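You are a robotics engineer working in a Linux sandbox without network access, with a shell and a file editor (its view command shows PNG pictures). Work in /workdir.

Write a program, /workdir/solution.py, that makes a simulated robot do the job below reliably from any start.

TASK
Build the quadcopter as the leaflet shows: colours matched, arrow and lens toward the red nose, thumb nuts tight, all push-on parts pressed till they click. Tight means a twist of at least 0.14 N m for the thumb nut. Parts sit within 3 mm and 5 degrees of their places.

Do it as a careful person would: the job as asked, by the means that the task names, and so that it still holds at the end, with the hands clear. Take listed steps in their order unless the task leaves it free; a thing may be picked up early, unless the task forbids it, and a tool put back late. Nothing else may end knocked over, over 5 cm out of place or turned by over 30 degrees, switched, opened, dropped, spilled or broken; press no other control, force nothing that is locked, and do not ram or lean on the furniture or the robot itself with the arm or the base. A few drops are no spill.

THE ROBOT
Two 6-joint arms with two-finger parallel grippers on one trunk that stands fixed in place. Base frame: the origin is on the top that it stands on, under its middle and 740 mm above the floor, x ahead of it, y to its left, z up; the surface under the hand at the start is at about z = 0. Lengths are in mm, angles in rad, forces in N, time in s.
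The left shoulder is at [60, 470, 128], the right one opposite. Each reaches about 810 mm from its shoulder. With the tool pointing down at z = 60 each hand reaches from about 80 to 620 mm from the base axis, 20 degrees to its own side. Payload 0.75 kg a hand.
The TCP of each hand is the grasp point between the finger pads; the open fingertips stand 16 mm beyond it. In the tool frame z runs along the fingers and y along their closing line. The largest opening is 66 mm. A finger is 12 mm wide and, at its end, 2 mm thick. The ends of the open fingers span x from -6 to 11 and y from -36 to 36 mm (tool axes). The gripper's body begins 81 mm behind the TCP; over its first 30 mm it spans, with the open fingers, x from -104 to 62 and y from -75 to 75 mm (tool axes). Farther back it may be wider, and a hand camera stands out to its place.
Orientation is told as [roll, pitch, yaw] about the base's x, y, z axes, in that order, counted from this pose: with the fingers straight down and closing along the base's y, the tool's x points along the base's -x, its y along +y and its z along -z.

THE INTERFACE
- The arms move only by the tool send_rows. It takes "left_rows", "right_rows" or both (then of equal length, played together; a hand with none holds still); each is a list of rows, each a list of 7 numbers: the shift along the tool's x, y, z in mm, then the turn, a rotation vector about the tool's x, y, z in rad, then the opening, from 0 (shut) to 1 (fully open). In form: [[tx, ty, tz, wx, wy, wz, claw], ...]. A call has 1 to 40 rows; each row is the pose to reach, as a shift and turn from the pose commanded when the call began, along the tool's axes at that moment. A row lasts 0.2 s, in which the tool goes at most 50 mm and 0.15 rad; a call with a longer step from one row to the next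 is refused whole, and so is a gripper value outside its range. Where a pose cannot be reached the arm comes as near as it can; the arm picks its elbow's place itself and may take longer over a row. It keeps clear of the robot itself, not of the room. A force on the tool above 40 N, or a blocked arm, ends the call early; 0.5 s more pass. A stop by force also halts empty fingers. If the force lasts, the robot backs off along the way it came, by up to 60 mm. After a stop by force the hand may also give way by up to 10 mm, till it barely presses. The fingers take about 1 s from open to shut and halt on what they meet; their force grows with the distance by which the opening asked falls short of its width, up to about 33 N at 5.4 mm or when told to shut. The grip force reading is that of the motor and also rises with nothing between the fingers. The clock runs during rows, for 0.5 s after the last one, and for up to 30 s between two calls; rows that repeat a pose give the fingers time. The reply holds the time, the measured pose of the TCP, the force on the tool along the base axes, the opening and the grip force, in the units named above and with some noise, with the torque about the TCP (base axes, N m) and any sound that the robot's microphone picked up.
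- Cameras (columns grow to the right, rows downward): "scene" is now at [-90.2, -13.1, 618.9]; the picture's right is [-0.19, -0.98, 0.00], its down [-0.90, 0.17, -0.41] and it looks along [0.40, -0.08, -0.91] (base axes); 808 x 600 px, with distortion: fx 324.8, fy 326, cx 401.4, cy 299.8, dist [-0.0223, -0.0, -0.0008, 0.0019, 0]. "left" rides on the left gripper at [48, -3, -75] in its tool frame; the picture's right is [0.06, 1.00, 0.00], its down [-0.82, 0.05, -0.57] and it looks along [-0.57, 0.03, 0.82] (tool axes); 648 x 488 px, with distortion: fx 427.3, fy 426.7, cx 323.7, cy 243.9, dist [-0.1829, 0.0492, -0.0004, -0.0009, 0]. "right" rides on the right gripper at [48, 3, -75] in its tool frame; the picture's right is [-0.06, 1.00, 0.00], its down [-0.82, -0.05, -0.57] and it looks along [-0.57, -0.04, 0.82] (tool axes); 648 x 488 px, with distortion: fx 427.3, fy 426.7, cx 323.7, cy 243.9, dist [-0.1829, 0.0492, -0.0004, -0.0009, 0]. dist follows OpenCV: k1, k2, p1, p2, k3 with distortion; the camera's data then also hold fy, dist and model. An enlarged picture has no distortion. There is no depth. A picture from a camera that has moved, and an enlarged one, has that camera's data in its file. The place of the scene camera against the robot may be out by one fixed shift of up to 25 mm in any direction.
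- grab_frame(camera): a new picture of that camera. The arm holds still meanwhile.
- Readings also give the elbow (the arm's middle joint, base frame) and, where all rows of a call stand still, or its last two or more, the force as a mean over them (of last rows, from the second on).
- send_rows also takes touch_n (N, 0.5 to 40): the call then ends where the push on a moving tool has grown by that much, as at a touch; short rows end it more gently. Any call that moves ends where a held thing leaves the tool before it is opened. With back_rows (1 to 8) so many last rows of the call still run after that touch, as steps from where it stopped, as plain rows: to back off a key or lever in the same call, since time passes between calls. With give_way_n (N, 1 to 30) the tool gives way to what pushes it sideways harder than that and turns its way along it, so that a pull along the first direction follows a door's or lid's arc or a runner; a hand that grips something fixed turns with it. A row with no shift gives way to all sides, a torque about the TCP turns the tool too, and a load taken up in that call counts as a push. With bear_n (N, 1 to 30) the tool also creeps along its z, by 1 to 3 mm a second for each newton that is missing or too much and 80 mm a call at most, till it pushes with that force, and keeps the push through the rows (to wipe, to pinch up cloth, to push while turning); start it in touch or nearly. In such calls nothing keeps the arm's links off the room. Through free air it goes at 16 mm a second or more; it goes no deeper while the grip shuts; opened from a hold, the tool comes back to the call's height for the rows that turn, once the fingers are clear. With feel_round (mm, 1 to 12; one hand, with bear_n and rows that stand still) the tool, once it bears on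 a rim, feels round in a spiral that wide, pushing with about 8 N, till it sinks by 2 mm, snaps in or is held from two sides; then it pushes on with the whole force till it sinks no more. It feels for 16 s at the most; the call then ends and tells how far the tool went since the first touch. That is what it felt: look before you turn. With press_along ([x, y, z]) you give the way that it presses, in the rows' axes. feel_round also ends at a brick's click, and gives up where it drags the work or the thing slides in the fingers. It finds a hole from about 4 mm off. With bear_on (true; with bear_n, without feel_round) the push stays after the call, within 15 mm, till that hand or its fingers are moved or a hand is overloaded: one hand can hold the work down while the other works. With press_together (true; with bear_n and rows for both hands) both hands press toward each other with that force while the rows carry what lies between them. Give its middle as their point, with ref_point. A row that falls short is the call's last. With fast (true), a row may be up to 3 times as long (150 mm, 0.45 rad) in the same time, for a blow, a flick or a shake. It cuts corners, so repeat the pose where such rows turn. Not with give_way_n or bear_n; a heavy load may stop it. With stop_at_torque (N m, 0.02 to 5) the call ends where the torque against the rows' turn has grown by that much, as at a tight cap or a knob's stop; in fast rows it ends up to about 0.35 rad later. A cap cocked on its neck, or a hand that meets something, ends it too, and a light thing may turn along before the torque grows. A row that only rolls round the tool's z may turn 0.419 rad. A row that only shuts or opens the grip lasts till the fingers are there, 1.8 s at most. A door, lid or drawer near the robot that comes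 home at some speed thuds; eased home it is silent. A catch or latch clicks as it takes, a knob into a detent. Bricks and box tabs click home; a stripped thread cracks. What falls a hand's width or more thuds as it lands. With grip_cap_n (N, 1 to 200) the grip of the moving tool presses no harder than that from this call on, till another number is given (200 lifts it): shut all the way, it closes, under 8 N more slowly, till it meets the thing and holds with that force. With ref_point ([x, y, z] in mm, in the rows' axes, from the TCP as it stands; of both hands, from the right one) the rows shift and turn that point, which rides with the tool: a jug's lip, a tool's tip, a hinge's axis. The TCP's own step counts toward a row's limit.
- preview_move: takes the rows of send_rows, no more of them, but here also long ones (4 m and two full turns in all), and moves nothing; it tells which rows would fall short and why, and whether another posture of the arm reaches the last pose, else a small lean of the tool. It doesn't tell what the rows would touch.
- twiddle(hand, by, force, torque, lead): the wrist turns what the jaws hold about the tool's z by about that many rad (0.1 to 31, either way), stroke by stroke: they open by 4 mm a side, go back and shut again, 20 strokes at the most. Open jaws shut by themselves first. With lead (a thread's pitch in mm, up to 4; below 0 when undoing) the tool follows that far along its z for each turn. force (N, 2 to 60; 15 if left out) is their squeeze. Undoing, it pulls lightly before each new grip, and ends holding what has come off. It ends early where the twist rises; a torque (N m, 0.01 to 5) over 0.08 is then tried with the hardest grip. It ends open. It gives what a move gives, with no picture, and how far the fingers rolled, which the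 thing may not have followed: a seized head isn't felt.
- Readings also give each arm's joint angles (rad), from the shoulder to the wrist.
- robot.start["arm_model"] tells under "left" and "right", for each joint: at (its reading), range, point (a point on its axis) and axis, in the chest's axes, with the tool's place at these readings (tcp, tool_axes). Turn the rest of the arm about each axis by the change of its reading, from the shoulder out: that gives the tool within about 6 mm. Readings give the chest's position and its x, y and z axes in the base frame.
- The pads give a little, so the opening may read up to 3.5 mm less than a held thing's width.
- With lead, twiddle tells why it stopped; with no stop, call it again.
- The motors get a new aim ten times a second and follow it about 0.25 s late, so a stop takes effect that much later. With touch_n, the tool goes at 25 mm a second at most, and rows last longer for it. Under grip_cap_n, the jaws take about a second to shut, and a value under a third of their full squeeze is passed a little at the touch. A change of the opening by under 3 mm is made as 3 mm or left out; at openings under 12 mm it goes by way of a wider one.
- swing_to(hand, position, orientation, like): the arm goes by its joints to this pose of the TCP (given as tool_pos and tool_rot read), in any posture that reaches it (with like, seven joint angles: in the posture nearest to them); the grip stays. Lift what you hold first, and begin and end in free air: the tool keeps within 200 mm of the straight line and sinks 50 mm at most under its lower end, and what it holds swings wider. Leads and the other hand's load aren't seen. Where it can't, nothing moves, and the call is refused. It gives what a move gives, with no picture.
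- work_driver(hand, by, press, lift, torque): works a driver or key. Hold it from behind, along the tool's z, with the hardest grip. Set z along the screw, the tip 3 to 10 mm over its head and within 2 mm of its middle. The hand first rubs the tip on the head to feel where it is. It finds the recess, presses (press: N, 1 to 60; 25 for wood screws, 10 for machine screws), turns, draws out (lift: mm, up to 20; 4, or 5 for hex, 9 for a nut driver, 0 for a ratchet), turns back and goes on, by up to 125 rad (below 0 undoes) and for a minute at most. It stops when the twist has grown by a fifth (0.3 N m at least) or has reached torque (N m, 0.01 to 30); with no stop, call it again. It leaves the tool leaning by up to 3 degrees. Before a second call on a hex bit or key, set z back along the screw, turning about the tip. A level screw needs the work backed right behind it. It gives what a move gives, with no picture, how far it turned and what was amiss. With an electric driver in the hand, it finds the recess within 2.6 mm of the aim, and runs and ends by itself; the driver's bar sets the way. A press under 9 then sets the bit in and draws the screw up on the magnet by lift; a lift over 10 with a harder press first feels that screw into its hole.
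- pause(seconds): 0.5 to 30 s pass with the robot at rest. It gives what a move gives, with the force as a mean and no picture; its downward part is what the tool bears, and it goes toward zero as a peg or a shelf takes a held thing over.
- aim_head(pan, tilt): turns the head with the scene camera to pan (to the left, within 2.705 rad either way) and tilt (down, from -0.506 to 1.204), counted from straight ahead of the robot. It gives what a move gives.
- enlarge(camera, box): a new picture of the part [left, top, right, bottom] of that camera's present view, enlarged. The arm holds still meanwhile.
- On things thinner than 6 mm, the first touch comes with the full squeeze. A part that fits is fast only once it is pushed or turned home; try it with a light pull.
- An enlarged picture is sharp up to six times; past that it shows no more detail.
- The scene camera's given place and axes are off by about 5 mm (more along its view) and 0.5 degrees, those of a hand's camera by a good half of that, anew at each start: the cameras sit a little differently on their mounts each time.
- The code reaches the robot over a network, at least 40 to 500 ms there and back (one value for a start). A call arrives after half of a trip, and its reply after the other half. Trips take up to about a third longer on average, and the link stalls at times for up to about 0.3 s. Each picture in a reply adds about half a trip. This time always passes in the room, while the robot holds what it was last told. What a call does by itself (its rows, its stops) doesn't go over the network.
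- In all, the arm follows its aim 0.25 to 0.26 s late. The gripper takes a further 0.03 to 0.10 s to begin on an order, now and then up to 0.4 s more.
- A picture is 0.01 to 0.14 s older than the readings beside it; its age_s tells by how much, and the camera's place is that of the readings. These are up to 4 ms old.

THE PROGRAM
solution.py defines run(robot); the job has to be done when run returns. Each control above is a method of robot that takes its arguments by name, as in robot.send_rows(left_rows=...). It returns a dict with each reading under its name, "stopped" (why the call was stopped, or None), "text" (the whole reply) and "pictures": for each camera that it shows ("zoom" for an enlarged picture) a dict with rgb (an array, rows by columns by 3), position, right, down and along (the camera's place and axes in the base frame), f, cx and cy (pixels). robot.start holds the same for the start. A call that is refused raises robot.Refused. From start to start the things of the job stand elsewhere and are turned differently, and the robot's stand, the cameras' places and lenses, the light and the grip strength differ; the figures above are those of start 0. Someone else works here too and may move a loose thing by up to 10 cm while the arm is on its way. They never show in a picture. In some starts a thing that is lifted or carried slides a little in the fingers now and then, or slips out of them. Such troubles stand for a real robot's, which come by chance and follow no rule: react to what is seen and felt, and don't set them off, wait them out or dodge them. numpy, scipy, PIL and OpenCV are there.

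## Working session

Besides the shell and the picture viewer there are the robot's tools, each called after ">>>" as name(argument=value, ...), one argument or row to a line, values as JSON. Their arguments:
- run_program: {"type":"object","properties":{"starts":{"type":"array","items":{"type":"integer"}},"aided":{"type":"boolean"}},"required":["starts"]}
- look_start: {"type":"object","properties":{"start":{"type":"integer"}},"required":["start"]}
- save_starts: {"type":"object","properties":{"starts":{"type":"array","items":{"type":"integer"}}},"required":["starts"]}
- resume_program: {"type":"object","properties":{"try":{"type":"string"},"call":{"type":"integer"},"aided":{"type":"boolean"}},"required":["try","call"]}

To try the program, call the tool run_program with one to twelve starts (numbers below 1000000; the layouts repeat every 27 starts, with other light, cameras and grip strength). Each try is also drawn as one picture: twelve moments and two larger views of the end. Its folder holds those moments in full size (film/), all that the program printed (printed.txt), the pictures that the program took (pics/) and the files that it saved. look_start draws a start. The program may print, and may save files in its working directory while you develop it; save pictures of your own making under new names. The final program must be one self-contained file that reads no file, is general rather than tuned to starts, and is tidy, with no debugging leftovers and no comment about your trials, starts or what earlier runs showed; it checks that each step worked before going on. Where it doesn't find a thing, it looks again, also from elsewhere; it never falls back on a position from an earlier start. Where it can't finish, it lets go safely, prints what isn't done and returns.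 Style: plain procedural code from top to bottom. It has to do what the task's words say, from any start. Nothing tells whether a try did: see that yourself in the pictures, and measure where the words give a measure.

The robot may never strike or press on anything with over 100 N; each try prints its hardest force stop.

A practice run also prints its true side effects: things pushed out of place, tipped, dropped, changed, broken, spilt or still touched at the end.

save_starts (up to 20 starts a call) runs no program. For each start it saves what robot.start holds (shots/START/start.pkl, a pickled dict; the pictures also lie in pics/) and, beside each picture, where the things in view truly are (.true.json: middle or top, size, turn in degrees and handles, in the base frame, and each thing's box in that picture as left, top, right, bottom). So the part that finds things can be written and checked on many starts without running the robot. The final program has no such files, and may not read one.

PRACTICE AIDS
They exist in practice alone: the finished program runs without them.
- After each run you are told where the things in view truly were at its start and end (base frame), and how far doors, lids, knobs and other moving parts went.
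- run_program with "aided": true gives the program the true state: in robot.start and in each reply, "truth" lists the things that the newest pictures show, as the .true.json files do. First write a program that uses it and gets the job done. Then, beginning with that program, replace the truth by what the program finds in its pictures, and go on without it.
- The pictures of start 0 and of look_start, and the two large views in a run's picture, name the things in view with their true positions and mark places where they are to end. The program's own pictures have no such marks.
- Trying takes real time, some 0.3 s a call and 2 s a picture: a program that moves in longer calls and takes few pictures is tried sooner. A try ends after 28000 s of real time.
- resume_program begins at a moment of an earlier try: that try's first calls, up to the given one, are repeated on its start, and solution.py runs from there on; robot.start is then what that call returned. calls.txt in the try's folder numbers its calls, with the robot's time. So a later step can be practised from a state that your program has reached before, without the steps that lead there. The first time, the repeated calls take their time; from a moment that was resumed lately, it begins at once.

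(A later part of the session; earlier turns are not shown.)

```bash
cd /workdir/dev; cat j_plan.py k_act.py l_fit.py
```

```text
# ---------------------------------------------------------------- planning

CELL, CORNER_OF_MAP, MAP_SIZE = 2.0, np.array([-160.0, -840.0]), (840, 500)
LEAFLET_GRID = np.stack(np.meshgrid(np.arange(400, 700, 6.0), np.arange(-360, 361, 6.0), 0.0), -1)[:, :, 0]
LEAFLET_HEIGHT, LEAFLET_LEAN = 270.0, 0.42
POLE = (20.0, 0.0)
# per kind: where the fingertips go (x, z), the width between them, and the turns of the hand that will do
ROUND = np.arange(12) * PI / 6
GRIPS = dict(body=(0, 2, 59.6, (0, PI)), arm=(14.5, 1.5, 18.1, (0, PI)), deck=(4, 4.8, 35.7, (0, PI)),
             nut=(0, 6, 19.6, ROUND), controller=(0, 6.5, 30, ROUND[::3]), canopy=(0, 5, 42, ROUND[::3]),
             battery=(0, 13, 29.8, (0, PI)), camera=(0, 8, 20, (0, PI)), antenna=(0, 37, 13.7, ROUND),
             propeller=(0, 3, 14.9, (0, PI, 0.35, -0.35, PI + 0.35, PI - 0.35)))


def note_free_mat(w, shot):
    """Marks the mat that a picture shows at the back of the table; the leaflet stands on the rest."""
    seen = apply(inv(shot["camera"]), LEAFLET_GRID)
    rays = np.clip(seen[..., :2] / np.maximum(seen[..., 2:], 1), -1.3, 1.3)
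    pixels = (to_pixels(shot["pics"][0], rays) / 2).astype(np.float32)
    w["free"] |= cv2.remap(shot["mat"].astype(np.uint8), pixels, None, cv2.INTER_NEAREST)


def cells(points):
    return np.clip(np.round((points[..., :2] - CORNER_OF_MAP) / CELL), 0, np.array(MAP_SIZE[::-1]) - 1).astype(np.int32)


def height_maps(w, *but):
    """The heights of all that stands on the table, widened by a small, a middling and a large margin."""
    heights = np.zeros(MAP_SIZE, np.float32)
    shapes = [apply(part["pose"], s["points"]) for part in lying(w, *but) for s in part["solids"]]
    shapes += [drum(56, 0, 30, *POLE), drum(34, 0, 900, *POLE)]
    shapes += [drum(r, 0, z, *SHOULDER[hand][:2]) for hand in HANDS for r, z in ((104, 25), (70, 200))]
    for points in sorted(shapes, key=lambda points: points[:, 2].max()):
        cv2.fillConvexPoly(heights, cv2.convexHull(cells(points)), float(points[:, 2].max()))
    covered = 1 - cv2.morphologyEx(w["free"], cv2.MORPH_OPEN, np.ones((3, 3)))
    covered = cv2.morphologyEx(covered, cv2.MORPH_OPEN, np.ones((25, 9)))
    covered *= covered[:, [36]]
    col, row = cells(LEAFLET_GRID).transpose(2, 0, 1)
    leaflet = np.zeros_like(heights)
    leaflet[row, col] = np.minimum(np.cumsum(covered, 1) * 6 / LEAFLET_LEAN, LEAFLET_HEIGHT) * covered
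    heights = np.maximum(heights, cv2.dilate(leaflet, np.ones((11, 11))))
    return np.array([cv2.dilate(heights, cv2.getStructuringElement(cv2.MORPH_ELLIPSE, (n, n))) for n in (3, 7, 15)])


def hand_points(opening):
    """Points on the fingers, the rail, the camera block and the wrist, in the tool's frame."""
    grid = np.mgrid[0:1:4j, 0:1:2j, 0:1:12j].reshape(3, -1).T
    low, high = np.array([(-1, 0, 16), (9.5, 2, 16)]), np.array([(-28, 0, -60), (24, 50, -60)])
    across = np.c_[grid[:, :2], np.zeros(len(grid))]
    tip, root = (ends[0] + across * (ends[1] - ends[0]) for ends in (low, high))
    finger = tip + (root - tip) * grid[:, 2:] ** 1.5 + (0, opening / 2, 0)
    boxes = [np.mgrid[x0:x1:6j, -y:y:7j, z0:z1:2j].reshape(3, -1).T
             for x0, x1, y, z0, z1 in ((-34, 34, 78, -62, -110), (-104, -34, 26, -70, -120), (34, 62, 24, -70, -100),
                                       (-35, 35, 35, -160, -230))]
    return np.vstack([finger, finger * (1, -1, 1), *boxes])


def strain(hand, tool):
    """What a pose costs the arm: nothing in the middle of its range, infinitely much beyond it."""
    wrist, joints = wrist_of(hand, tool), joints_for(hand, tool)
    room = np.minimum(joints - JOINT_LOW, JOINT_HIGH - joints)
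    if norm(wrist) > 594 or room.min() < 0.12 or joints[4] < 0.3 or abs(joints[3]) > 2 or norm(wrist[:2]) < 150:
        return np.inf
    return (max(norm(wrist) - 520, 0) / 50) ** 2 + (max(215 - norm(wrist[:2]), 0) / 30) ** 2 + max(0.4 - room.min(), 0) * 4


def crowding(maps, points):
    """What it costs that the points come near other things."""
    col, row = cells(points).T
    return np.inf if points[:, 2].min() < 0.4 else (maps[:, row, col] > points[:, 2]).any(1) @ (30, 3, 0.7)


def is_upright(pose):
    return pose[2, 2] > 0.9


def holds(part, pose, loose):
    """The ways to take a part: (cost, the tool's pose in the part's frame); loose ones do for carrying only."""
    x, z, width, yaws = GRIPS[part["kind"]]
    tip = TIP * (part["kind"] != "nut", 1, 1)
    found = []
    if not is_upright(pose):
        for lean in (-0.92, -0.79, -0.66):
            for yaw in (0, PI):
                found.append((abs(lean + 0.79), shift(x, 0, 41) @ turn(0, lean, 0) @ turn(0, 0, yaw) @ FINGERS_DOWN @ shift(-tip + 2 * UP)))
        return found
    for yaw in yaws:
        for lean in (0, 0.17, -0.17, 0.35, -0.35):
            for cant in (0, 0.14, -0.14) if loose else (0,):
                rise = 5 * abs(lean) + (width / 2 + 8) * abs(cant)
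                height = max(z, 1.5 + rise) if loose else z + rise
                cost = 12 * lean ** 2 + 2 * abs(lean) + 25 * abs(cant) + (part["kind"] == "propeller") * abs(np.sin(yaw))
                found.append((cost, shift(x, 0, height) @ turn(0, 0, yaw) @ turn(cant, lean, 0) @ FINGERS_DOWN @ shift(-tip)))
    return found


def clear_opening(part):
    return min(GRIPS[part["kind"]][2] + 13, FULL_OPENING)


def pose_cost(maps, hand, tool, points):
    cost = strain(hand, tool)
    return cost + crowding(maps, apply(tool, points)) if cost < np.inf else cost


def takings(maps, part, pose, loose):
    """The feasible ways to take a part at this pose: (cost, hand, hold), the cheapest first."""
    points = hand_points(clear_opening(part))
    ways = [(cost + pose_cost(maps, hand, pose @ hold, points), hand, hold) for cost, hold in holds(part, pose, loose) for hand in HANDS]
    return sorted((way for way in ways if way[0] < np.inf), key=lambda way: way[0])


def carryings(maps, part, ways, goals):
    """Each of these takings with each goal that it can bring the part to: (cost, hand, hold, goal)."""
    points = hand_points(GRIPS[part["kind"]][2] + 4)
    plans = [(cost + pose_cost(maps, hand, goal @ hold, points), hand, hold, goal) for cost, hand, hold in ways for goal in goals]
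    return sorted((plan for plan in plans if plan[0] < np.inf), key=lambda plan: plan[0])


def direct_plans(maps, part, pose, goals):
    """The ways to bring a part from this pose straight to one of its seats; maps: with and without the drone."""
    if not is_upright(pose):
        return []
    return carryings(maps[1], part, takings(maps[0], part, pose, False)[:16], goals)


def stretch(hand, places):
    """A rough cost of working at these places."""
    reach = norm(np.asarray(places)[..., :2] - SHOULDER[hand][:2], axis=-1)
    return (np.maximum(reach - 470, 0) / 60) ** 2 + (np.maximum(250 - reach, 0) / 40) ** 2


def footprint(site, points):
    """How far the points on the table lie outside the finished drone at this site."""
    x, y = np.abs(apply(inv(site), points)[..., :2]).T
    along = np.clip((x + y) / 2, 0, 78)
    return np.minimum(np.hypot(x - along, y - along) - 14, np.hypot(np.maximum(x - 72, 0), y) - 26)


def on_site(site, part):
    return footprint(site, apply(part["pose"], np.vstack([s["points"][::3] for s in part["solids"]]))).min() < 20


def site_cost(site):
    """How awkward the drone is to work on there."""
    motors = np.array([apply(site @ corner, (STUD_CIRCLE + MOTOR_REACH, 0, 0)) for corner in CORNERS])
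    studs = (motors + site[:3, 3]) / 2
    trays = apply(site, [(-85, 0, 0), (-48, 0, 0), (0, 0, 0), (47, 0, 0)])
    places = np.vstack([motors, studs, trays])
    near_pole = np.maximum(135 - norm(places[:, :2] - POLE, axis=1), 0) / 15
    either = np.minimum(*(stretch(hand, places) for hand in HANDS))
    return (near_pole ** 2).sum() + either.sum() + 0.25 * sum(stretch(hand, places).sum() for hand in HANDS)


def choose_sites(w):
    """Places to build the drone, the best first: in reach of both hands and with little to clear away."""
    sites = [w["body"]["pose"]] + [shift(x, y) @ turn(0, 0, yaw) for x in range(190, 261, 14) for y in range(-45, 46, 15)
                                   for yaw in np.arange(24) * PI / 12]
    costs = np.array([site_cost(site) for site in sites]) - 1.5 * (np.arange(len(sites)) == 0)
    fair = [k for k in np.argsort(costs)[:200]]
    fair.sort(key=lambda k: costs[k] + 1.2 * sum(on_site(sites[k], part) for part in lying(w, w["body"])))
    return [sites[k] for k in fair]


def free_spots(w, maps, part, hands, goal):
    """A few roomy spots on the table from which the part can go on to its goal."""
    spots = np.mgrid[110:470:20, -480:481:20, 0:1].reshape(3, -1).T.astype(float)
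    col, row = cells(spots).T
    room = cv2.distanceTransform((maps[0] == 0).astype(np.uint8), cv2.DIST_L2, 3)[row, col] * CELL
    room = np.minimum(room, footprint(w["site"], spots) - 8) - min(part["radius"], 60)
    cost = (np.min([stretch(hand, spots) for hand in hands], 0) + np.maximum(45 - room, 0) ** 2 / 300
            + np.min([stretch(hand, spots) + stretch(hand, goal[:3, 3]) for hand in HANDS], 0)
            + norm(spots - part["pose"][:3, 3], axis=1) / 600 + np.where(room < 10, np.inf, 0))
    chosen = []
    while len(chosen) < 4 and cost.min() < np.inf:
        chosen.append(spots[cost.argmin()])
        cost[norm(spots - chosen[-1], axis=1) < 50] = np.inf
    return chosen


def relay_plans(w, maps, part, goals):
    """The ways to lay a part down upright elsewhere, with what the rest of its way would cost added."""
    ways, plans = takings(maps[0], part, part["pose"], True)[:10], []
    for spot in free_spots(w, maps[0], part, {hand for _, hand, _ in ways}, goals[0]) if ways else []:
        rest = part["upright"] if part["kind"] != "antenna" else np.eye(4)
        for yaw in np.arange(8) * PI / 4:
            pose = shift(spot) @ turn(0, 0, yaw) @ rest
            first = carryings(maps[0], part, ways, [pose])
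            second = direct_plans(maps, part, pose, goals) if first else []
            if second:
                plans.append((first[0][0] + second[0][0], *first[0][1:]))
    return sorted(plans, key=lambda plan: plan[0])


# ---------------------------------------------------------------- handling

# waist's turn toward the middle, distance from the shoulder, lean outward
LOOKOUTS = [(-0.26, 420, 0.61), (0.44, 420, 0.61), (1.08, 430, 0.61), (1.36, 270, 0.61), (0.61, 260, 0.52), (-0.17, 260, 0.52)]


def name_of(part):
    return (part["colour"] + " ") * (part["kind"] in ("arm", "propeller")) + part["kind"]


def middle_of(part):
    return apply(part["pose"], part["middle"])


def survey(w):
    for hand in HANDS:
        make_room_for(w, hand)
        for inward, reach, tilt in LOOKOUTS:
            goal = station(hand, inward, reach, 330, tilt, 2.9)
            follow(w, hand, leg(hand, w["aim"][hand], goal, False), FULL_OPENING)
            shot = take_shot(w, hand)
            take_stock(w, shot)
            note_free_mat(w, shot)


def look_at(w, hand, part):
    return take_shot(w, hand, middle_of(part), part["radius"] + 14)


def check_neighbours(w, shot, part):
    for other in lying(w, part):
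        if norm(middle_of(other) - middle_of(part)) < 130 and in_view(shot, middle_of(other)):
            observe(w, shot, other, 10)


def fit_grip(w, shot, part):
    """Measures how the held part sits in the fingers."""
    pose = shot["tool"] @ part["grip"]
    others = in_the_way(w, shot, part)
    spread = [4, 1, 4, 0.03, 0.12, 0.05]
    found, quality, count, _ = fit(shot["pics"][:1], shot["camera"], part["solids"], pose, spread, others, (20, 10, 5), shot["tool"])
    found, quality, count, _ = fit(shot["pics"], shot["camera"], part["solids"], found, spread, others, (8, 4), shot["tool"], pose)
    say('grip', name_of(part), 'q', quality, count, 'change', deg(gap(part["grip"], inv(shot["tool"]) @ found)))  #D
    part["grip"] = inv(shot["tool"]) @ found
    return quality


def pick(w, hand, part, hold):
    make_room_for(w, hand)
    travel(w, hand, within_reach(hand, part["pose"] @ hold @ shift(0, 0, -75)), FULL_OPENING)
    shot = look_at(w, hand, part)
    before = inv(shot["camera"]) @ part["pose"]  #D
    ok = observe(w, shot, part, 15)
    say('look1', name_of(part), ok, deg(gap(before, inv(shot["camera"]) @ part["pose"])))  #D
    dbg_pic(shot, 'look1', [(part["solids"], part["pose"])])  #D
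    if not ok:
        raise Setback(f"the {name_of(part)} is not where it was")
    check_neighbours(w, shot, part)
    clear = 8 + min(16 - apply(inv(hold), part["solids"][0]["points"])[:, 2].min(), 22) if is_upright(part["pose"]) else 22
    move_to(w, hand, part["pose"] @ hold @ shift(0, 0, -clear - 14), clear_opening(part))
    move_to(w, hand, part["pose"] @ hold @ shift(0, 0, -clear))
    shot = look_at(w, hand, part)
    before = inv(shot["camera"]) @ part["pose"]  #D
    ok = observe(w, shot, part)
    say('look2', name_of(part), ok, deg(gap(before, inv(shot["camera"]) @ part["pose"])), 'tool off', deg(gap(true_tool(w, hand), part["pose"] @ hold @ shift(0, 0, -clear))))  #D
    dbg_pic(shot, 'look2', [(part["solids"], part["pose"])])  #D
    if not ok:
        raise Setback(f"the {name_of(part)} is not where it was")
    miss = steer(w, hand, TIP, apply(part["pose"] @ hold, TIP), 0.9, 5)
    say('at grip, miss', miss, deg(gap(true_tool(w, hand), part["pose"] @ hold)))  #D
    set_jaws(w, hand, 0)
    say('closed', w["reply"][hand + "_opening"], w["reply"][hand + "_grasp_force"], 'width', GRIPS[part["kind"]][2])  #D
    tool = true_tool(w, hand)
    part["grip"] = inv(tool) @ part["pose"]
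    part["grip"][:3, 3] += inv(hold)[1, 3] * np.array([0, 1, 0]) - part["grip"][:3, 3] * (0, 1, 0)
    part.update(pose=None, place="hand")
    w["held"][hand] = part
    move_to(w, hand, within_reach(hand, shift(0, 0, 45) @ tool))
    shot = take_shot(w, hand, apply(true_tool(w, hand) @ part["grip"], part["middle"]), part["radius"] + 8)
    fit_grip(w, shot, part)
    say('off nominal', deg(gap(inv(hold), part["grip"])), 'opening', w["reply"][hand + "_opening"])  #D
    dbg_pic(shot, 'held', [(part["solids"], shot["tool"] @ part["grip"])])  #D


def let_go(w, hand, part, rise=40):
    set_jaws(w, hand, clear_opening(part))
    w["held"][hand] = None
    tool = true_tool(w, hand)
    sink(w, hand, TIP, -min(rise, 25) * tool[:3, 2], 5)
    move_to(w, hand, within_reach(hand, tool @ shift(0, 0, -rise)))


def set_down(w, hand, part, goal):
    tool = goal @ inv(part["grip"])
    travel(w, hand, within_reach(hand, shift(0, 0, 40) @ tool))
    move_to(w, hand, shift(0, 0, 12) @ tool)
    point = apply(part["grip"], part["middle"])
    steer(w, hand, point, apply(goal, part["middle"]) + 4 * UP, 3, 8)
    sink(w, hand, point, -7 * UP)
    pose = true_tool(w, hand) @ part["grip"]
    say('set down', deg(gap(goal, pose)))  #D
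    let_go(w, hand, part, 55)
    part["place"] = "table"
    put_on_map(w, part, pose, shift(-goal[:3, 3] * (1, 1, 0)) @ goal, spread=(5, 5, 0.15, 0.003, 0.003, 0.1))
    shot = look_at(w, hand, part)
    ok = observe(w, shot, part, 10)
    say('after set down', ok, deg(gap(pose, part["pose"])))  #D
    dbg_pic(shot, 'down', [(part["solids"], part["pose"])])  #D


def in_reach(w, hand, tool):
    """Asks the robot whether the hand gets there from above without meeting the robot itself."""
    back = inv(w["aim"][hand])
    poses = [back @ reading_for(w, hand, pose) for pose in (in_the_clear(hand, lifted(hand, tool)), lifted(hand, tool), tool)]
    rows = [[*pose[:3, 3].tolist(), *turn_of(pose).tolist(), 1.0] for pose in poses]
    return "short" not in w["robot"].preview_move(**{hand + "_rows": rows})["text"]


# ---------------------------------------------------------------- fitting parts to the drone

# per kind: how far above its seat it first meets the drone, and the push that takes it home
ENTRY = dict(arm=(20.8, 3), deck=(11.8, 3), nut=(7.8, 3), controller=(4, 15), canopy=(13.2, 15), battery=(10, 15),
             camera=(4, 15), antenna=(8.1, 15), propeller=(8, 15))


def fitted(w, *but):
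    return [part for part in w["parts"] if part["place"] == "drone" and not any(part is other for other in but)]


def rebuild_drone(w):
    """Makes the body's model that of the drone as far as it is built."""
    w["body"]["solids"] = w["body"]["bare"] + [solid(apply(part["seat"], s["points"]), s["colour"])
                                               for part in fitted(w) for s in part["solids"]]


def fit_on_drone(w, shot, part, seat, spread, reaches=(8, 4)):
    """Measures where a part sits on the drone, starting from this seat; gives that and the fit's quality."""
    body = w["body"]
    others = [(body["bare"], body["pose"]), *((other["solids"], body["pose"] @ other["seat"]) for other in fitted(w, part)),
              *in_the_way(w, shot, body)]
    pose = body["pose"] @ seat
    found, _, _, _ = fit(shot["pics"][:1], shot["camera"], part["solids"], pose, spread, others, reaches)
    found, quality, count, _ = fit(shot["pics"], shot["camera"], part["solids"], found, spread, others, (6, 4), prior=pose)
    return inv(body["pose"]) @ found, quality * min(1, count / 20)


def sight_seat(w, hand, part, base, seat, reach, wide=False):
    """Looks at the held part and its seat in one picture; gives the seat's pose."""
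    body = w["body"]
    target = body["pose"] @ base.get("seat", np.eye(4)) @ seat
    held = true_tool(w, hand) @ part["grip"]
    shot = take_shot(w, hand, None if wide else (target[:3, 3] + apply(held, part["middle"])) / 2, part["radius"] + 22)
    fit_grip(w, shot, part)
    before = inv(shot["camera"]) @ body["pose"]  #D
    ok = observe(w, shot, body, reach)
    say('drone', ok, deg(gap(before, inv(shot["camera"]) @ body["pose"])))  #D
    if base is not body:
        found, quality = fit_on_drone(w, shot, base, base["seat"], [1, 1, 0.5, 0.01, 0.01, 0.02])
        say('base', quality, deg(gap(base["seat"], found)))  #D
        base["seat"] = found
    dbg_pic(shot, 'seat', [(body["solids"], body["pose"]), (part["solids"], shot["tool"] @ part["grip"])])  #D
    return body["pose"] @ base.get("seat", np.eye(4)) @ seat


def line_up(w, hand, part, base, seat):
    """Brings the held part to just over its seat; gives the seat's pose."""
    mouth, body = ENTRY[part["kind"]][0], w["body"]
    tool = body["pose"] @ base.get("seat", np.eye(4)) @ seat @ inv(part["grip"])
    over = shift((body["pose"][:3, 3] - tool[:3, 3]) * (0.7, 0.7, 0) + (mouth + 60) * UP) @ tool
    travel(w, hand, within_reach(hand, over, 585))
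    target = sight_seat(w, hand, part, base, seat, 0, True)
    move_to(w, hand, within_reach(hand, shift(0, 0, mouth + 30) @ target @ inv(part["grip"])))
    move_to(w, hand, shift(0, 0, mouth + 11) @ target @ inv(part["grip"]))
    target = sight_seat(w, hand, part, base, seat, 0)
    say('over seat', deg(gap(shift(0, 0, mouth + 11) @ target, true_tool(w, hand) @ part["grip"])))  #D
    steer(w, hand, part["grip"][:3, 3], target[:3, 3] + (mouth + 2.5) * UP, 0.5, 3)
    say('at mouth', deg(gap(shift(0, 0, mouth + 2.5) @ target, true_tool(w, hand) @ part["grip"])))  #D
    return target


def lower(w, hand, part, target):
    """Lowers the part step by step till it is held up; gives its height over the seat."""
    wanted = ENTRY[part["kind"]][0] + 2.5
    while True:
        wanted -= 2
        lag = -step_to(w, hand, part["grip"][:3, 3], target[:3, 3] + wanted * UP, free=False)[2]
        say('   lower', wanted, deg(gap(target, true_tool(w, hand) @ part["grip"])))  #D
        if lag > 3.5 or wanted < -3:
            return wanted + lag
```

```bash
cd /workdir/dev; cat dbg.py xlib.py v.py off.py; tail -12 x7.py; ls ../runs | tail; ls ../runs/023_start0 | head -100
```

```text
import pickle, time, os
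np.set_printoptions(precision=2, suppress=True, linewidth=200)
DBG = dict(calls=0, n=0, f=None, t0=time.time())
def say(*a):
    if DBG['f'] is None: DBG['f'] = open('dbg.txt', 'w')
    print(f"[{DBG['calls']}]", *[np.round(x, 2) if isinstance(x, (float, np.floating)) else x for x in a], file=DBG['f'], flush=True)
class Proxy:
    def __init__(s, r): s.r = r; s.start = r.start; s.Refused = r.Refused
    def __getattr__(s, name):
        f = getattr(s.r, name)
        def call(**k):
            DBG['calls'] += 1
            out = f(**k)
            if out.get('truth'): DBG['truth'] = out['truth']
            if name not in ('grab_frame', 'enlarge'):
                import re
                odd = [l for l in out['text'].split('\n') if not re.match(r'(time|left_|right_|chest|head pan|truth|every row|left joints allow|right joints allow)', l) and l.strip()]
                if odd or out['stopped']: say(name, 'TEXT', out['stopped'], odd)
            return out
        return call
def dbg_reply(w, hand, reply, expected):
    if DBG.get('verbose'):
        say('   ', hand[0], 'tip', apply(true_tool(w, hand), TIP), 'dq', (joint_reading(w, hand) - expected) * 1000, 'F', reply[hand + '_wrist_force'], 'T', reply[hand + '_ft_torque'], 'open', reply[hand + '_opening'], reply[hand + '_grasp_force'])
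def dbg_pic(shot, tag, things=()):
    ims = []
    for pic in shot['pics']:
        I = np.ascontiguousarray(np.clip(pic['rgb'], 0, 255).astype(np.uint8)[:, :, ::-1])
        V = inv(shot['camera'])
        for k, (solids, T) in enumerate(things):
            r = outline(pic, solids, V @ T, [(s, V @ t) for j, (s, t) in enumerate(things) if j != k] + [(shot['jaws'], V @ shot['tool'])], 7)
            for q in to_pixels(pic, r['rays']): cv2.circle(I, (int(round(q[0] * 4)), int(round(q[1] * 4))), 4, ((255, 255, 0), (255, 0, 255), (0, 255, 255))[k % 3], -1, cv2.LINE_AA, 2)
        ims.append(cv2.resize(I, (648, 488), interpolation=cv2.INTER_AREA))
    cv2.imwrite(f"d{DBG['calls']:04d}_{tag}.jpg", np.hstack(ims), [cv2.IMWRITE_JPEG_QUALITY, 85])
def checkpoint(w, tag):
    say('CHECKPOINT', tag, 'cpu', round(time.process_time()), 'real', round(time.time() - DBG['t0']))
    pickle.dump((DBG['calls'], {k: ({a: b for a, b in v.items() if a not in ('pictures', 'truth')} if k == 'reply' else v) for k, v in w.items() if k != 'robot'}), open(f"ck{DBG['calls']:04d}_{tag}.pkl", 'wb'))
def restore(robot, path):
    DBG['calls'], w = pickle.load(open(path, 'rb')); w['robot'] = robot
    return w
def deg(step): return np.r_[step[:3], np.degrees(step[3:])]
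def seats_of(w, kind, k=None):
    body = w['body']; P = lambda kd: [p for p in w['parts'] if p['kind'] == kd]
    deck = P('deck')[0]
    if kind == 'arm': return body, [CORNERS[k] @ shift(48, 0, 8)]
    if kind == 'deck': return body, [shift(0, 0, 17)]
    if kind == 'nut': return body, [CORNERS[k] @ shift(48, 0, 21) @ turn(0, 0, a) for a in ROUND]
    if kind == 'propeller': return [p for p in P('arm') if p.get('corner') == k][0], [shift(62, 0, 28.2) @ turn(0, 0, a) for a in ROUND]
    x = dict(controller=0, canopy=0, battery=-48, camera=47, antenna=-85)[kind]
    turns = dict(canopy=ROUND[::3], battery=(0, PI), antenna=ROUND).get(kind, (0,))
    return deck, [shift(x, 0, 4) @ turn(0, 0, a) for a in turns]
def both_maps(w, part): return height_maps(w, part), height_maps(w, part, w['body'])
def relay(w, part, goals):
    t = time.time(); plans = relay_plans(w, both_maps(w, part), part, goals)
    say('===== relay', name_of(part), [(round(float(c), 1), h, g[:2, 3].round().tolist()) for c, h, _, g in plans[:2]], round(time.time() - t))
    c, h, hold, goal = plans[0]
    pick(w, h, part, hold); set_down(w, h, part, goal); checkpoint(w, 'relay')
def prepare(w):
    body = w['body']; t = time.time(); sites = choose_sites(w); w['site'] = sites[0]
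    say('site', w['site'][:2, 3], np.degrees(yaw_of(w['site'])), site_cost(w['site']), round(time.time() - t))
    for part in lying(w, body):
        if on_site(w['site'], part): relay(w, part, [shift(0, 0, 20) @ w['site'] @ turn(0, 0, a) for a in ROUND[::3]])
    if norm(w['site'] - body['pose']) > 5:
        maps = height_maps(w, body)
        c, h, hold, goal = carryings(maps, body, takings(maps, body, body['pose'], True), [w['site']])[0]
        pick(w, h, body, hold); set_down(w, h, body, goal)
    checkpoint(w, 'prepared')
def do(w, kind, k=None, push=None, stay=False):
    body = w['body']; base, seats = seats_of(w, kind, k)
    B = body['pose'] @ base.get('seat', np.eye(4)); goals = [B @ s for s in seats]
    options = []
    for part in w['parts']:
        if part['kind'] == kind and part['place'] == 'table' and (kind not in ('arm', 'propeller') or part['colour'] == CORNER_COLOURS[k]):
            if not is_upright(part['pose']): relay(w, part, goals)
            options += [(*p, part) for p in direct_plans(both_maps(w, part), part, part['pose'], goals)[:1]]
    c, h, hold, goal, part = min(options, key=lambda o: o[0])
    say('=====', name_of(part), round(c, 1), h, 'lean', np.degrees(np.arccos(-hold[2, 2])))
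    seat = inv(B) @ goal; part['corner'] = k
    pick(w, h, part, hold)
    target = line_up(w, h, part, base, seat)
    checkpoint(w, 'mouth')
    if stay: return h, target, seat
    def off(): return deg(gap(target, true_tool(w, h) @ part['grip']))
    say('lowered to', lower(w, h, part, target))
    for f in push or (ENTRY[kind][1],):
        press(w, h, TIP, f); say('pressed', f, off(), w['reply'][h + '_wrist_force'])
    press(w, h, TIP, 0); say('released', off())
    let_go(w, h, part, 45)
    check(w, h, part, base, seat)
def check(w, h, part, base, seat):
    body = w['body']
    part.update(place='drone', seat=base.get('seat', np.eye(4)) @ seat); rebuild_drone(w)
    shot = take_shot(w, h, apply(body['pose'] @ part['seat'], part['middle']), part['radius'] + 14)
    doubt(w, body, [1.5, 1.5, 0, 0, 0, .02]); ok = observe(w, shot, body)
    found, q = fit_on_drone(w, shot, part, part['seat'], [3, 3, 3, .05, .05, .05])
    say('CHECK', name_of(part), ok, 'q', q, 'off seat', deg(gap(part['seat'], found)))
    part['seat'] = found; rebuild_drone(w)
    dbg_pic(shot, 'check', [(body['solids'], body['pose'])])
    checkpoint(w, 'done')
import sys,glob,cv2,numpy as np,os
# v.py RUN pat [pat...] : stack debug pictures
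run=sorted(glob.glob(f'/workdir/runs/{sys.argv[1]}*'))[-1]
F=[f for p in sys.argv[2:] for f in sorted(glob.glob(f'{run}/d*{p}*.jpg'))]
I=[]
for f in F:
    a=cv2.imread(f)
    if a.shape[1]<1296: a=np.hstack([a,a*0])
    a=cv2.resize(a,None,fx=.7,fy=.7,interpolation=cv2.INTER_AREA) if len(F)>2 else a
    cv2.putText(a,os.path.basename(f),(4,16),0,.55,(0,0,0),3); cv2.putText(a,os.path.basename(f),(4,16),0,.55,(255,255,255),1); I.append(a)
c=2 if len(I)>2 else 1
while len(I)%c: I.append(I[0]*0)
cv2.imwrite('/tmp/m.png',np.vstack([np.hstack(I[i:i+c]) for i in range(0,len(I),c)]))
import pickle,glob,time,json
exec(''.join(open('/workdir/dev/'+f).read() for f in ('a_geo.py','b_solid.py','c_colour.py','c_see.py','d_kin.py','e_parts.py','f_find.py','g_map.py','h_world.py','i_move.py','j_plan.py','k_act.py','dbg.py')))
from mont import mont
np.set_printoptions(precision=2,suppress=True,linewidth=170)
def camT(p):
    T=np.eye(4); R=np.array([p['right'],p['down'],p['along']]).T; u,_,v=np.linalg.svd(R); T[:3,:3]=u@v; T[:3,3]=p['position']; return T
def toolT(r,h):
    T=np.eye(4); T[:3,:3]=Rotation.from_euler('xyz',r[h+'_tool_rot']).as_matrix()@np.diag([-1.,1,-1]); T[:3,3]=r[h+'_tool_pos']; return T
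def draw(pic,solids,T,others=(),img=None,col=(255,255,0)):
    I=np.ascontiguousarray(np.clip(pic['rgb'],0,255).astype(np.uint8)[:,:,::-1]) if img is None else img
    r=outline(pic,solids,T,others,3)
    for q in to_pixels(pic,r['rays']): cv2.circle(I,(int(round(q[0]*4)),int(round(q[1]*4))),3,col,-1,cv2.LINE_AA,2)
    return I
NAMES={'drone body':'body','motor arm':'arm','top deck':'deck','flight controller':'controller','canopy':'canopy','battery pack':'battery','drone camera':'camera','antenna':'antenna','propeller':'propeller','thumb nut':'nut'}
def truth_of(L):
    out=[]
    for e in L:
        for t in e['truth'] or []:
            if t['name'] in NAMES and not any(o['name']==t['name'] and np.hypot(*np.subtract(o['centre'],t['centre'])[:2])<3 for o in out): out.append(t)
    return out
def mounts(L):
    M={}
    for e in L[:2]:
        h=e['cam']; a=picture(e['pic']); a['gain']=white_balance(a['rgb']); N=inv(camT(e['pic']))@toolT(e['r'],h)
        T,q,n,_=fit([a],np.eye(4),fingers(66,'black'),N,[3,3,3,.004,.004,.004],(),(40,25,14,6,3)); M[h]=inv(T)
    return M
def shot_of(e,M):
    h=e['cam']; a=picture(e['pic']); a['gain']=white_balance(a['rgb']); tool=toolT(e['r'],h)
    F=fingers(e['r'][h+'_opening'])
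    return dict(pics=[a],camera=tool@M[h],hidden=hidden_pixels(a,[(F,inv(M[h]))]),tool=tool,others=[(F,tool)])
PARTS=[new_part(k,c) for k,c,n in KIT]
    say('CHECK', name_of(part), ok, 'q', q, 'off seat', deg(gap(part['seat'], found)))
    part['seat'] = found; rebuild_drone(w)
    dbg_pic(shot, 'check', [(body['solids'], body['pose'])])
    checkpoint(w, 'done')
def run(robot):
    robot = Proxy(robot)
    w = new_world(robot)
    for h in HANDS: follow(w, h, leg(h, w['aim'][h], station(h, 0, 280, 260), False))
    survey(w); checkpoint(w, 'survey')
    prepare(w)
    for k in range(4): do(w, 'arm', k)
    do(w, 'deck')
020_start0
020_start2
021_start0
021_start2
021_start3
021_start4
022_start0
022_start2
022_start3
023_start0
calls.txt
ck0030_survey.pkl
ck0059_relay.pkl
ck0088_relay.pkl
ck0112_prepared.pkl
ck0142_mouth.pkl
ck0153_done.pkl
ck0182_mouth.pkl
ck0203_done.pkl
ck0228_mouth.pkl
ck0247_done.pkl
ck0274_mouth.pkl
ck0295_done.pkl
ck0325_mouth.pkl
ck0341_done.pkl
d0035_look1.jpg
d0039_look2.jpg
d0049_held.jpg
d0059_down.jpg
d0064_look1.jpg
d0068_look2.jpg
d0077_held.jpg
d0088_down.jpg
d0091_look1.jpg
d0095_look2.jpg
d0102_held.jpg
d0112_down.jpg
d0117_look1.jpg
d0121_look2.jpg
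d0129_held.jpg
d0132_seat.jpg
d0136_seat.jpg
d0153_check.jpg
d0156_look1.jpg
d0160_look2.jpg
d0168_held.jpg
d0171_seat.jpg
d0175_seat.jpg
d0203_check.jpg
d0206_look1.jpg
d0210_look2.jpg
d0218_held.jpg
d0220_seat.jpg
d0224_seat.jpg
d0247_check.jpg
d0251_look1.jpg
d0255_look2.jpg
d0263_held.jpg
d0266_seat.jpg
d0270_seat.jpg
d0295_check.jpg
d0300_look1.jpg
d0304_look2.jpg
d0312_held.jpg
d0316_seat.jpg
d0320_seat.jpg
d0341_check.jpg
dbg.txt
film
film.png
pics
printed.txt
solution.py
```

```bash
cd /workdir/runs/023_start0; sed -n '/===== purple arm/,$p' dbg.txt | grep -v "observe\|look1" | cut -c1-170 | head -150; cd /workdir/dev; python v.py 023 0168 0171 0175 0203
```

```text
[112] ===== purple arm 0.0 left lean 0.0
[121] look2 purple arm True [ 0.14 -0.08 -0.31  0.13 -0.    0.04] tool off [-0.36 -1.55  0.25  0.17 -0.07 -0.13]
[125] at grip, miss [ 0.32 -0.21  0.1 ] [ 0.25 -0.24  0.1   0.1  -0.19 -0.13]
[126] closed 16.8 33.8 width 18.1
[129] grip purple arm q 0.8 425 change [ 0.34  0.06 -0.01 -0.07 -0.16  0.02]
[129] off nominal [-0.16  0.06 -0.46 -0.12 -0.22  0.13] opening 16.8
[132] grip purple arm q 0.7 220 change [-0.33 -0.15  0.35  1.16 -0.33 -0.34]
[132] drone True [ 1.29  1.39 -0.12 -0.1   0.08  0.  ]
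[136] grip purple arm q 0.8 402 change [ 0.07  0.02 -0.25 -1.87  0.03  0.74]
[136] drone True [ 0.35 -0.04 -0.1  -0.03 -0.04  0.02]
[136] over seat [-0.2  -0.6   1.6   1.02  1.44 -0.84]
[142] at mouth [-0.    0.07 -0.21  1.7   1.65 -0.75]
[142] CHECKPOINT mouth cpu 14 real 103
[143]    lower 21.3 [ 0.06  0.04 20.91  1.86  1.73 -0.7 ]
[144]    lower 19.3 [ 0.37 -1.17 20.96  1.54  1.65 -0.76]
[145]    lower 17.3 [ 0.46 -1.9  20.44  1.38  1.57 -0.64]
[146]    lower 15.3 [ 0.37 -2.47 19.21  1.13  1.49 -0.65]
[146] lowered to 19.21
[147] pressed 3 [ 0.46 -2.41 19.19  0.97  1.49 -0.65] [-0.5, 0.4, 7.6]
[148] released [ 0.32 -2.12 19.42  1.06  1.41 -0.82]
[153] CHECK purple arm True q 0.79 off seat [-1.22 -0.53 -1.54 -0.53  1.01 -2.03]
[153] CHECKPOINT done cpu 14 real 110
[153] ===== orange arm 0.6 left lean 0.0
[160] look2 orange arm True [-0.21  0.28 -0.02 -0.16  0.04 -0.06] tool off [-0.28  0.97  0.04  0.4  -0.01 -0.09]
[164] at grip, miss [-0.8  -0.21 -0.14] [-0.84 -0.33 -0.12  0.43 -0.16 -0.17]
[165] closed 16.8 32.6 width 18.1
[168] grip orange arm q 0.73 518 change [-0.38  0.01  0.28  0.08 -0.48 -0.14]
[168] off nominal [ 0.91  0.01 -1.78  0.34 -0.6   0.08] opening 16.8
[171] grip orange arm q 0.65 277 change [-0.05  0.08  0.32 -0.29 -0.18 -0.06]
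[171] drone True [ 0.46  0.11 -1.4   0.03 -0.06 -0.21]
[175] grip orange arm q 0.66 501 change [-0.02  0.01 -0.06 -0.06  0.03  0.01]
[175] drone True [ 0.61 -0.05  0.18 -0.    0.01 -0.06]
[175] over seat [-1.58 -1.07 -0.1  -0.17  0.03 -0.09]
[182] at mouth [ 0.17 -0.28 -0.35  0.24  0.2  -0.22]
[182] CHECKPOINT mouth cpu 14 real 126
[183]    lower 21.3 [ 0.27 -0.8  22.11  0.12  0.17 -0.22]
[184]    lower 19.3 [ 0.57 -0.83 20.77 -0.    0.13 -0.23]
[185]    lower 17.3 [ 0.45 -0.94 18.05 -0.12  0.17 -0.24]
[186]    lower 15.3 [ 0.21 -0.23 14.88 -0.09  0.21 -0.14]
[187]    lower 13.3 [ 0.31 -0.64 14.36 -0.13  0.17 -0.15]
[188]    lower 11.3 [ 0.34 -0.84 12.83 -0.17  0.05 -0.16]
[189]    lower 9.3 [ 0.63 -1.07 11.19 -0.33  0.06 -0.17]
[190]    lower 7.3 [ 0.52 -0.41  7.54 -0.17  0.06 -0.18]
[191]    lower 5.3 [ 0.71 -0.94  7.   -0.33  0.06 -0.18]
[192]    lower 3.3 [ 0.61 -0.99  4.54 -0.17  0.06 -0.18]
[193]    lower 1.3 [ 0.77 -1.3   2.93 -0.25  0.14 -0.19]
[194]    lower -0.7 [-0.03  0.05 -0.52 -0.13  0.1  -0.15]
[195]    lower -2.7 [-0.05 -0.03 -0.59 -0.05  0.18 -0.14]
[196]    lower -4.7 [-0.04 -0.12 -0.59 -0.05  0.19 -0.2 ]
[196] lowered to -0.59
[197] pressed 3 [ 0.01 -0.21 -0.57 -0.05  0.35 -0.2 ] [-2.8, 6.4, 3.2]
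[198] released [ 0.34 -0.7   1.12 -0.05  0.35 -0.3 ]
[203] CHECK orange arm True q 0.82 off seat [ 0.13  0.09 -0.69  0.05  0.06  0.11]
[203] CHECKPOINT done cpu 15 real 139
[203] ===== purple arm 0.0 left lean 0.0
[210] look2 purple arm True [-0.05 -0.17 -0.09 -0.01  0.05  0.06] tool off [-0.87  0.02  0.29 -0.01 -0.25  0.06]
[214] at grip, miss [ 0.15 -0.38 -0.37] [ 0.06 -0.39 -0.37  0.01 -0.29 -0.1 ]
[215] closed 16.8 33.2 width 18.1
[218] grip purple arm q 0.85 406 change [ 0.24  0.22 -0.04 -0.16  0.02 -0.73]
[218] off nominal [-0.43  0.22  0.09 -0.12  0.04 -0.6 ] opening 16.8
[220] grip purple arm q 0.8 194 change [-0.13  0.4   0.1  -0.27 -0.14 -0.2 ]
[220] drone True [ 1.21  0.45 -0.11 -0.35  0.03 -0.23]
[224] grip purple arm q 0.83 386 change [-0.2  -0.33  0.01  1.05 -0.28 -0.1 ]
[224] drone True [ 0.15  0.02 -0.18 -0.32  0.02  0.06]
[224] over seat [-1.19 -0.69  2.19  0.5   0.77  0.14]
[228] at mouth [-0.16 -0.38  0.49  0.45  0.76 -0.01]
[228] CHECKPOINT mouth cpu 15 real 154
[229]    lower 21.3 [ 0.71  0.34 21.29  0.49  0.8  -0.02]
[230]    lower 19.3 [ 0.11  0.34 20.5   0.44  0.77 -0.08]
[231]    lower 17.3 [-0.03 -0.53 17.49  0.52  0.85 -0.09]
[232]    lower 15.3 [ 0.18  0.24 15.6   0.43  0.78 -0.1 ]
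[233]    lower 13.3 [ 0.15  0.28 13.7   0.52  0.86 -0.11]
[234]    lower 11.3 [ 0.13  0.38 11.4   0.51  0.87 -0.12]
[235]    lower 9.3 [-0.48  1.08  8.51  0.51  0.87 -0.13]
[236]    lower 7.3 [-0.54  1.72  6.49  0.88  1.07 -0.19]
[237]    lower 5.3 [-0.47  1.48  4.38  1.04  1.14 -0.19]
[238]    lower 3.3 [-0.06  0.75  4.17  0.96  1.06 -0.19]
[239]    lower 1.3 [ 0.03  0.56  4.07  0.96  1.07 -0.25]
[240]    lower -0.7 [ 0.59 -0.51  3.31  0.13  0.7  -0.32]
[240] lowered to 3.31
[241] pressed 3 [ 0.56 -0.49  3.31  0.14  0.71 -0.49] [2.5, -8.5, 10.6]
[242] released [ 0.42 -0.37  3.72  0.1   0.75 -0.66]
[247] CHECK purple arm False q 0.75 off seat [-0.17  0.22  3.7   5.53  2.04 -3.17]
[247] CHECKPOINT done cpu 15 real 169
[247] ===== orange arm 0.0 left lean 0.0
[255] look2 orange arm True [-0.31  0.13 -0.44 -0.05 -0.02 -0.01] tool off [-0.99 -0.1  -0.42 -0.18 -0.09  0.21]
[259] at grip, miss [-0.3   0.29  0.09] [-0.33  0.33  0.1  -0.1  -0.11  0.4 ]
[260] closed 16.8 32.8 width 18.1
[263] grip orange arm q 0.76 518 change [ 0.11 -0.04 -0.06 -0.05 -0.03  0.27]
[263] off nominal [-0.21 -0.04 -0.55 -0.   -0.32 -0.25] opening 16.8
[266] grip orange arm q 0.72 270 change [-0.04  0.12  0.4  -0.16 -0.38  0.1 ]
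[266] drone True [ 0.86 -0.66 -1.6   0.13  0.4   0.06]
[270] grip orange arm q 0.73 474 change [-0.06  0.04  0.09 -0.16 -0.08  0.  ]
[270] drone True [-0.66  0.06 -0.37  0.12  0.01 -0.22]
[270] over seat [-0.64 -0.81  1.   -0.1   0.37 -0.28]
[274] at mouth [ 0.32  0.24  0.22 -0.07  0.34 -0.2 ]
[274] CHECKPOINT mouth cpu 16 real 184
[275]    lower 21.3 [ 0.32  0.06 21.72 -0.08  0.34 -0.09]
[276]    lower 19.3 [ 0.1   0.55 20.33 -0.12  0.39 -0.1 ]
[277]    lower 17.3 [-0.22  1.01 17.22  0.37  0.46 -0.09]
[278]    lower 15.3 [-0.16  1.09 15.15  0.57  0.58 -0.09]
[279]    lower 13.3 [-0.18  0.93 13.22  0.73  0.58 -0.15]
[280]    lower 11.3 [ 0.22 -0.24 11.57  0.16  0.44 -0.11]
[281]    lower 9.3 [ 0.28 -0.94 10.42 -0.17  0.45 -0.13]
[282]    lower 7.3 [ 0.28 -0.47  8.17 -0.25  0.37 -0.14]
[283]    lower 5.3 [-0.02  0.13  4.72  0.07  0.37 -0.14]
[284]    lower 3.3 [ 0.24 -0.6   3.02 -0.05  0.42 -0.15]
[285]    lower 1.3 [ 0.13  0.1   1.83 -0.06  0.42 -0.15]
[286]    lower -0.7 [-0.08  0.51  0.54 -0.06  0.42 -0.16]
[287]    lower -2.7 [-0.09  0.71 -0.46 -0.06  0.43 -0.16]
[288]    lower -4.7 [-0.1  -0.46 -0.62 -0.26  0.39 -0.17]
[288] lowered to -0.62
[289] pressed 3 [-0.12 -0.59 -0.61 -0.34  0.39 -0.23] [-0.4, -1.9, 8.3]
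[290] released [-0.21 -0.5  -0.5  -0.3   0.35 -0.29]
[295] CHECK orange arm True q 0.87 off seat [ 0.19  0.24 -0.31 -0.15  0.05 -0.32]
[295] CHECKPOINT done cpu 16 real 197
[295] ===== deck 0.0 left lean 0.0
[304] look2 deck True [ 0.08  0.49 -0.28  0.08  0.01 -0.01] tool off [-0.57 -0.86  0.35  0.11  0.02 -0.02]
[308] at grip, miss [-0.16  0.62  0.54] [-0.24  0.74  0.51 -0.43 -0.35 -0.18]
[309] closed 34.7 33.1 width 35.7
[312] grip deck q 0.45 1207 change [ 1.01  0.11 -0.37 -0.36  0.33  0.11]
[312] off nominal [-0.11  0.11 -0.63 -0.1   1.01  0.29] opening 34.7
[316] grip deck q 0.37 624 change [ 0.05 -0.7   0.46 -3.11  0.56 -0.35]
[316] drone False [0. 0. 0. 0. 0. 0.]
[320] grip deck q 0.38 1210 change [-0.08  0.35 -0.09 -0.18 -0.18 -0.53]
[320] drone False [ 0.  0.  0. -0. -0.  0.]
[320] over seat [-0.49 -1.4   1.67 -0.17  0.15  0.55]
[325] at mouth [ 0.13 -0.31  0.39 -0.56  0.47  0.41]
[325] CHECKPOINT mouth cpu 17 real 222
[326]    lower 12.3 [ 0.16  0.3  12.21 -0.57  0.35  0.51]
[327]    lower 10.3 [ 0.1   1.06  9.51 -0.16  0.52  0.49]
[328]    lower 8.3 [-0.04  0.41  7.4  -0.05  0.57  0.54]
[329]    lower 6.3 [-0.06  0.47  6.    0.06  0.63  0.59]
[330]    lower 4.3 [0.03 0.17 4.9  0.06 0.63 0.59]
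[331]    lower 2.3 [ 0.05 -0.46  2.1  -0.29  0.47  0.59]
[332]    lower 0.3 [ 0.04 -0.66  1.87 -0.57  0.48  0.53]
[333]    lower -1.7 [ 0.17 -0.92  1.79 -0.69  0.37  0.48]
[334]    lower -3.7 [ 0.26 -1.    1.67 -0.92  0.38  0.48]
[334] lowered to 1.67
[335] pressed 3 [ 0.26 -1.    1.77 -0.92  0.38  0.48] [1.1, -6.2, 11.1]
[336] released [ 0.08 -0.24  2.19 -0.68  0.38  0.25]
[341] CHECK deck True q 0.56 off seat [-0.29  0.45  2.44 -3.47  0.54 -0.4 ]
[341] CHECKPOINT done cpu 17 real 237
```

View /workdir/start0/pics/000_scene.png

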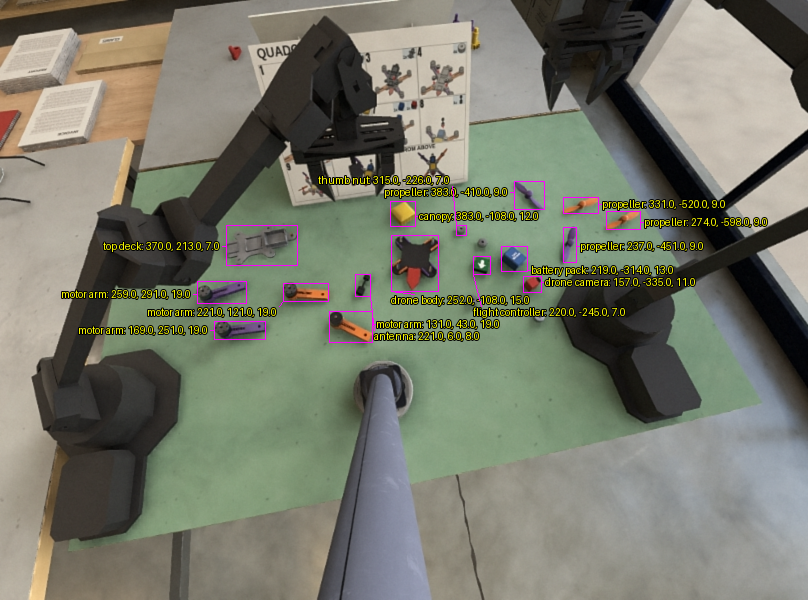

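```bash
cd /workdir/dev; python v.py 023 0129 0132 0136 0153 0224 0247
```

```text
(no output)
```

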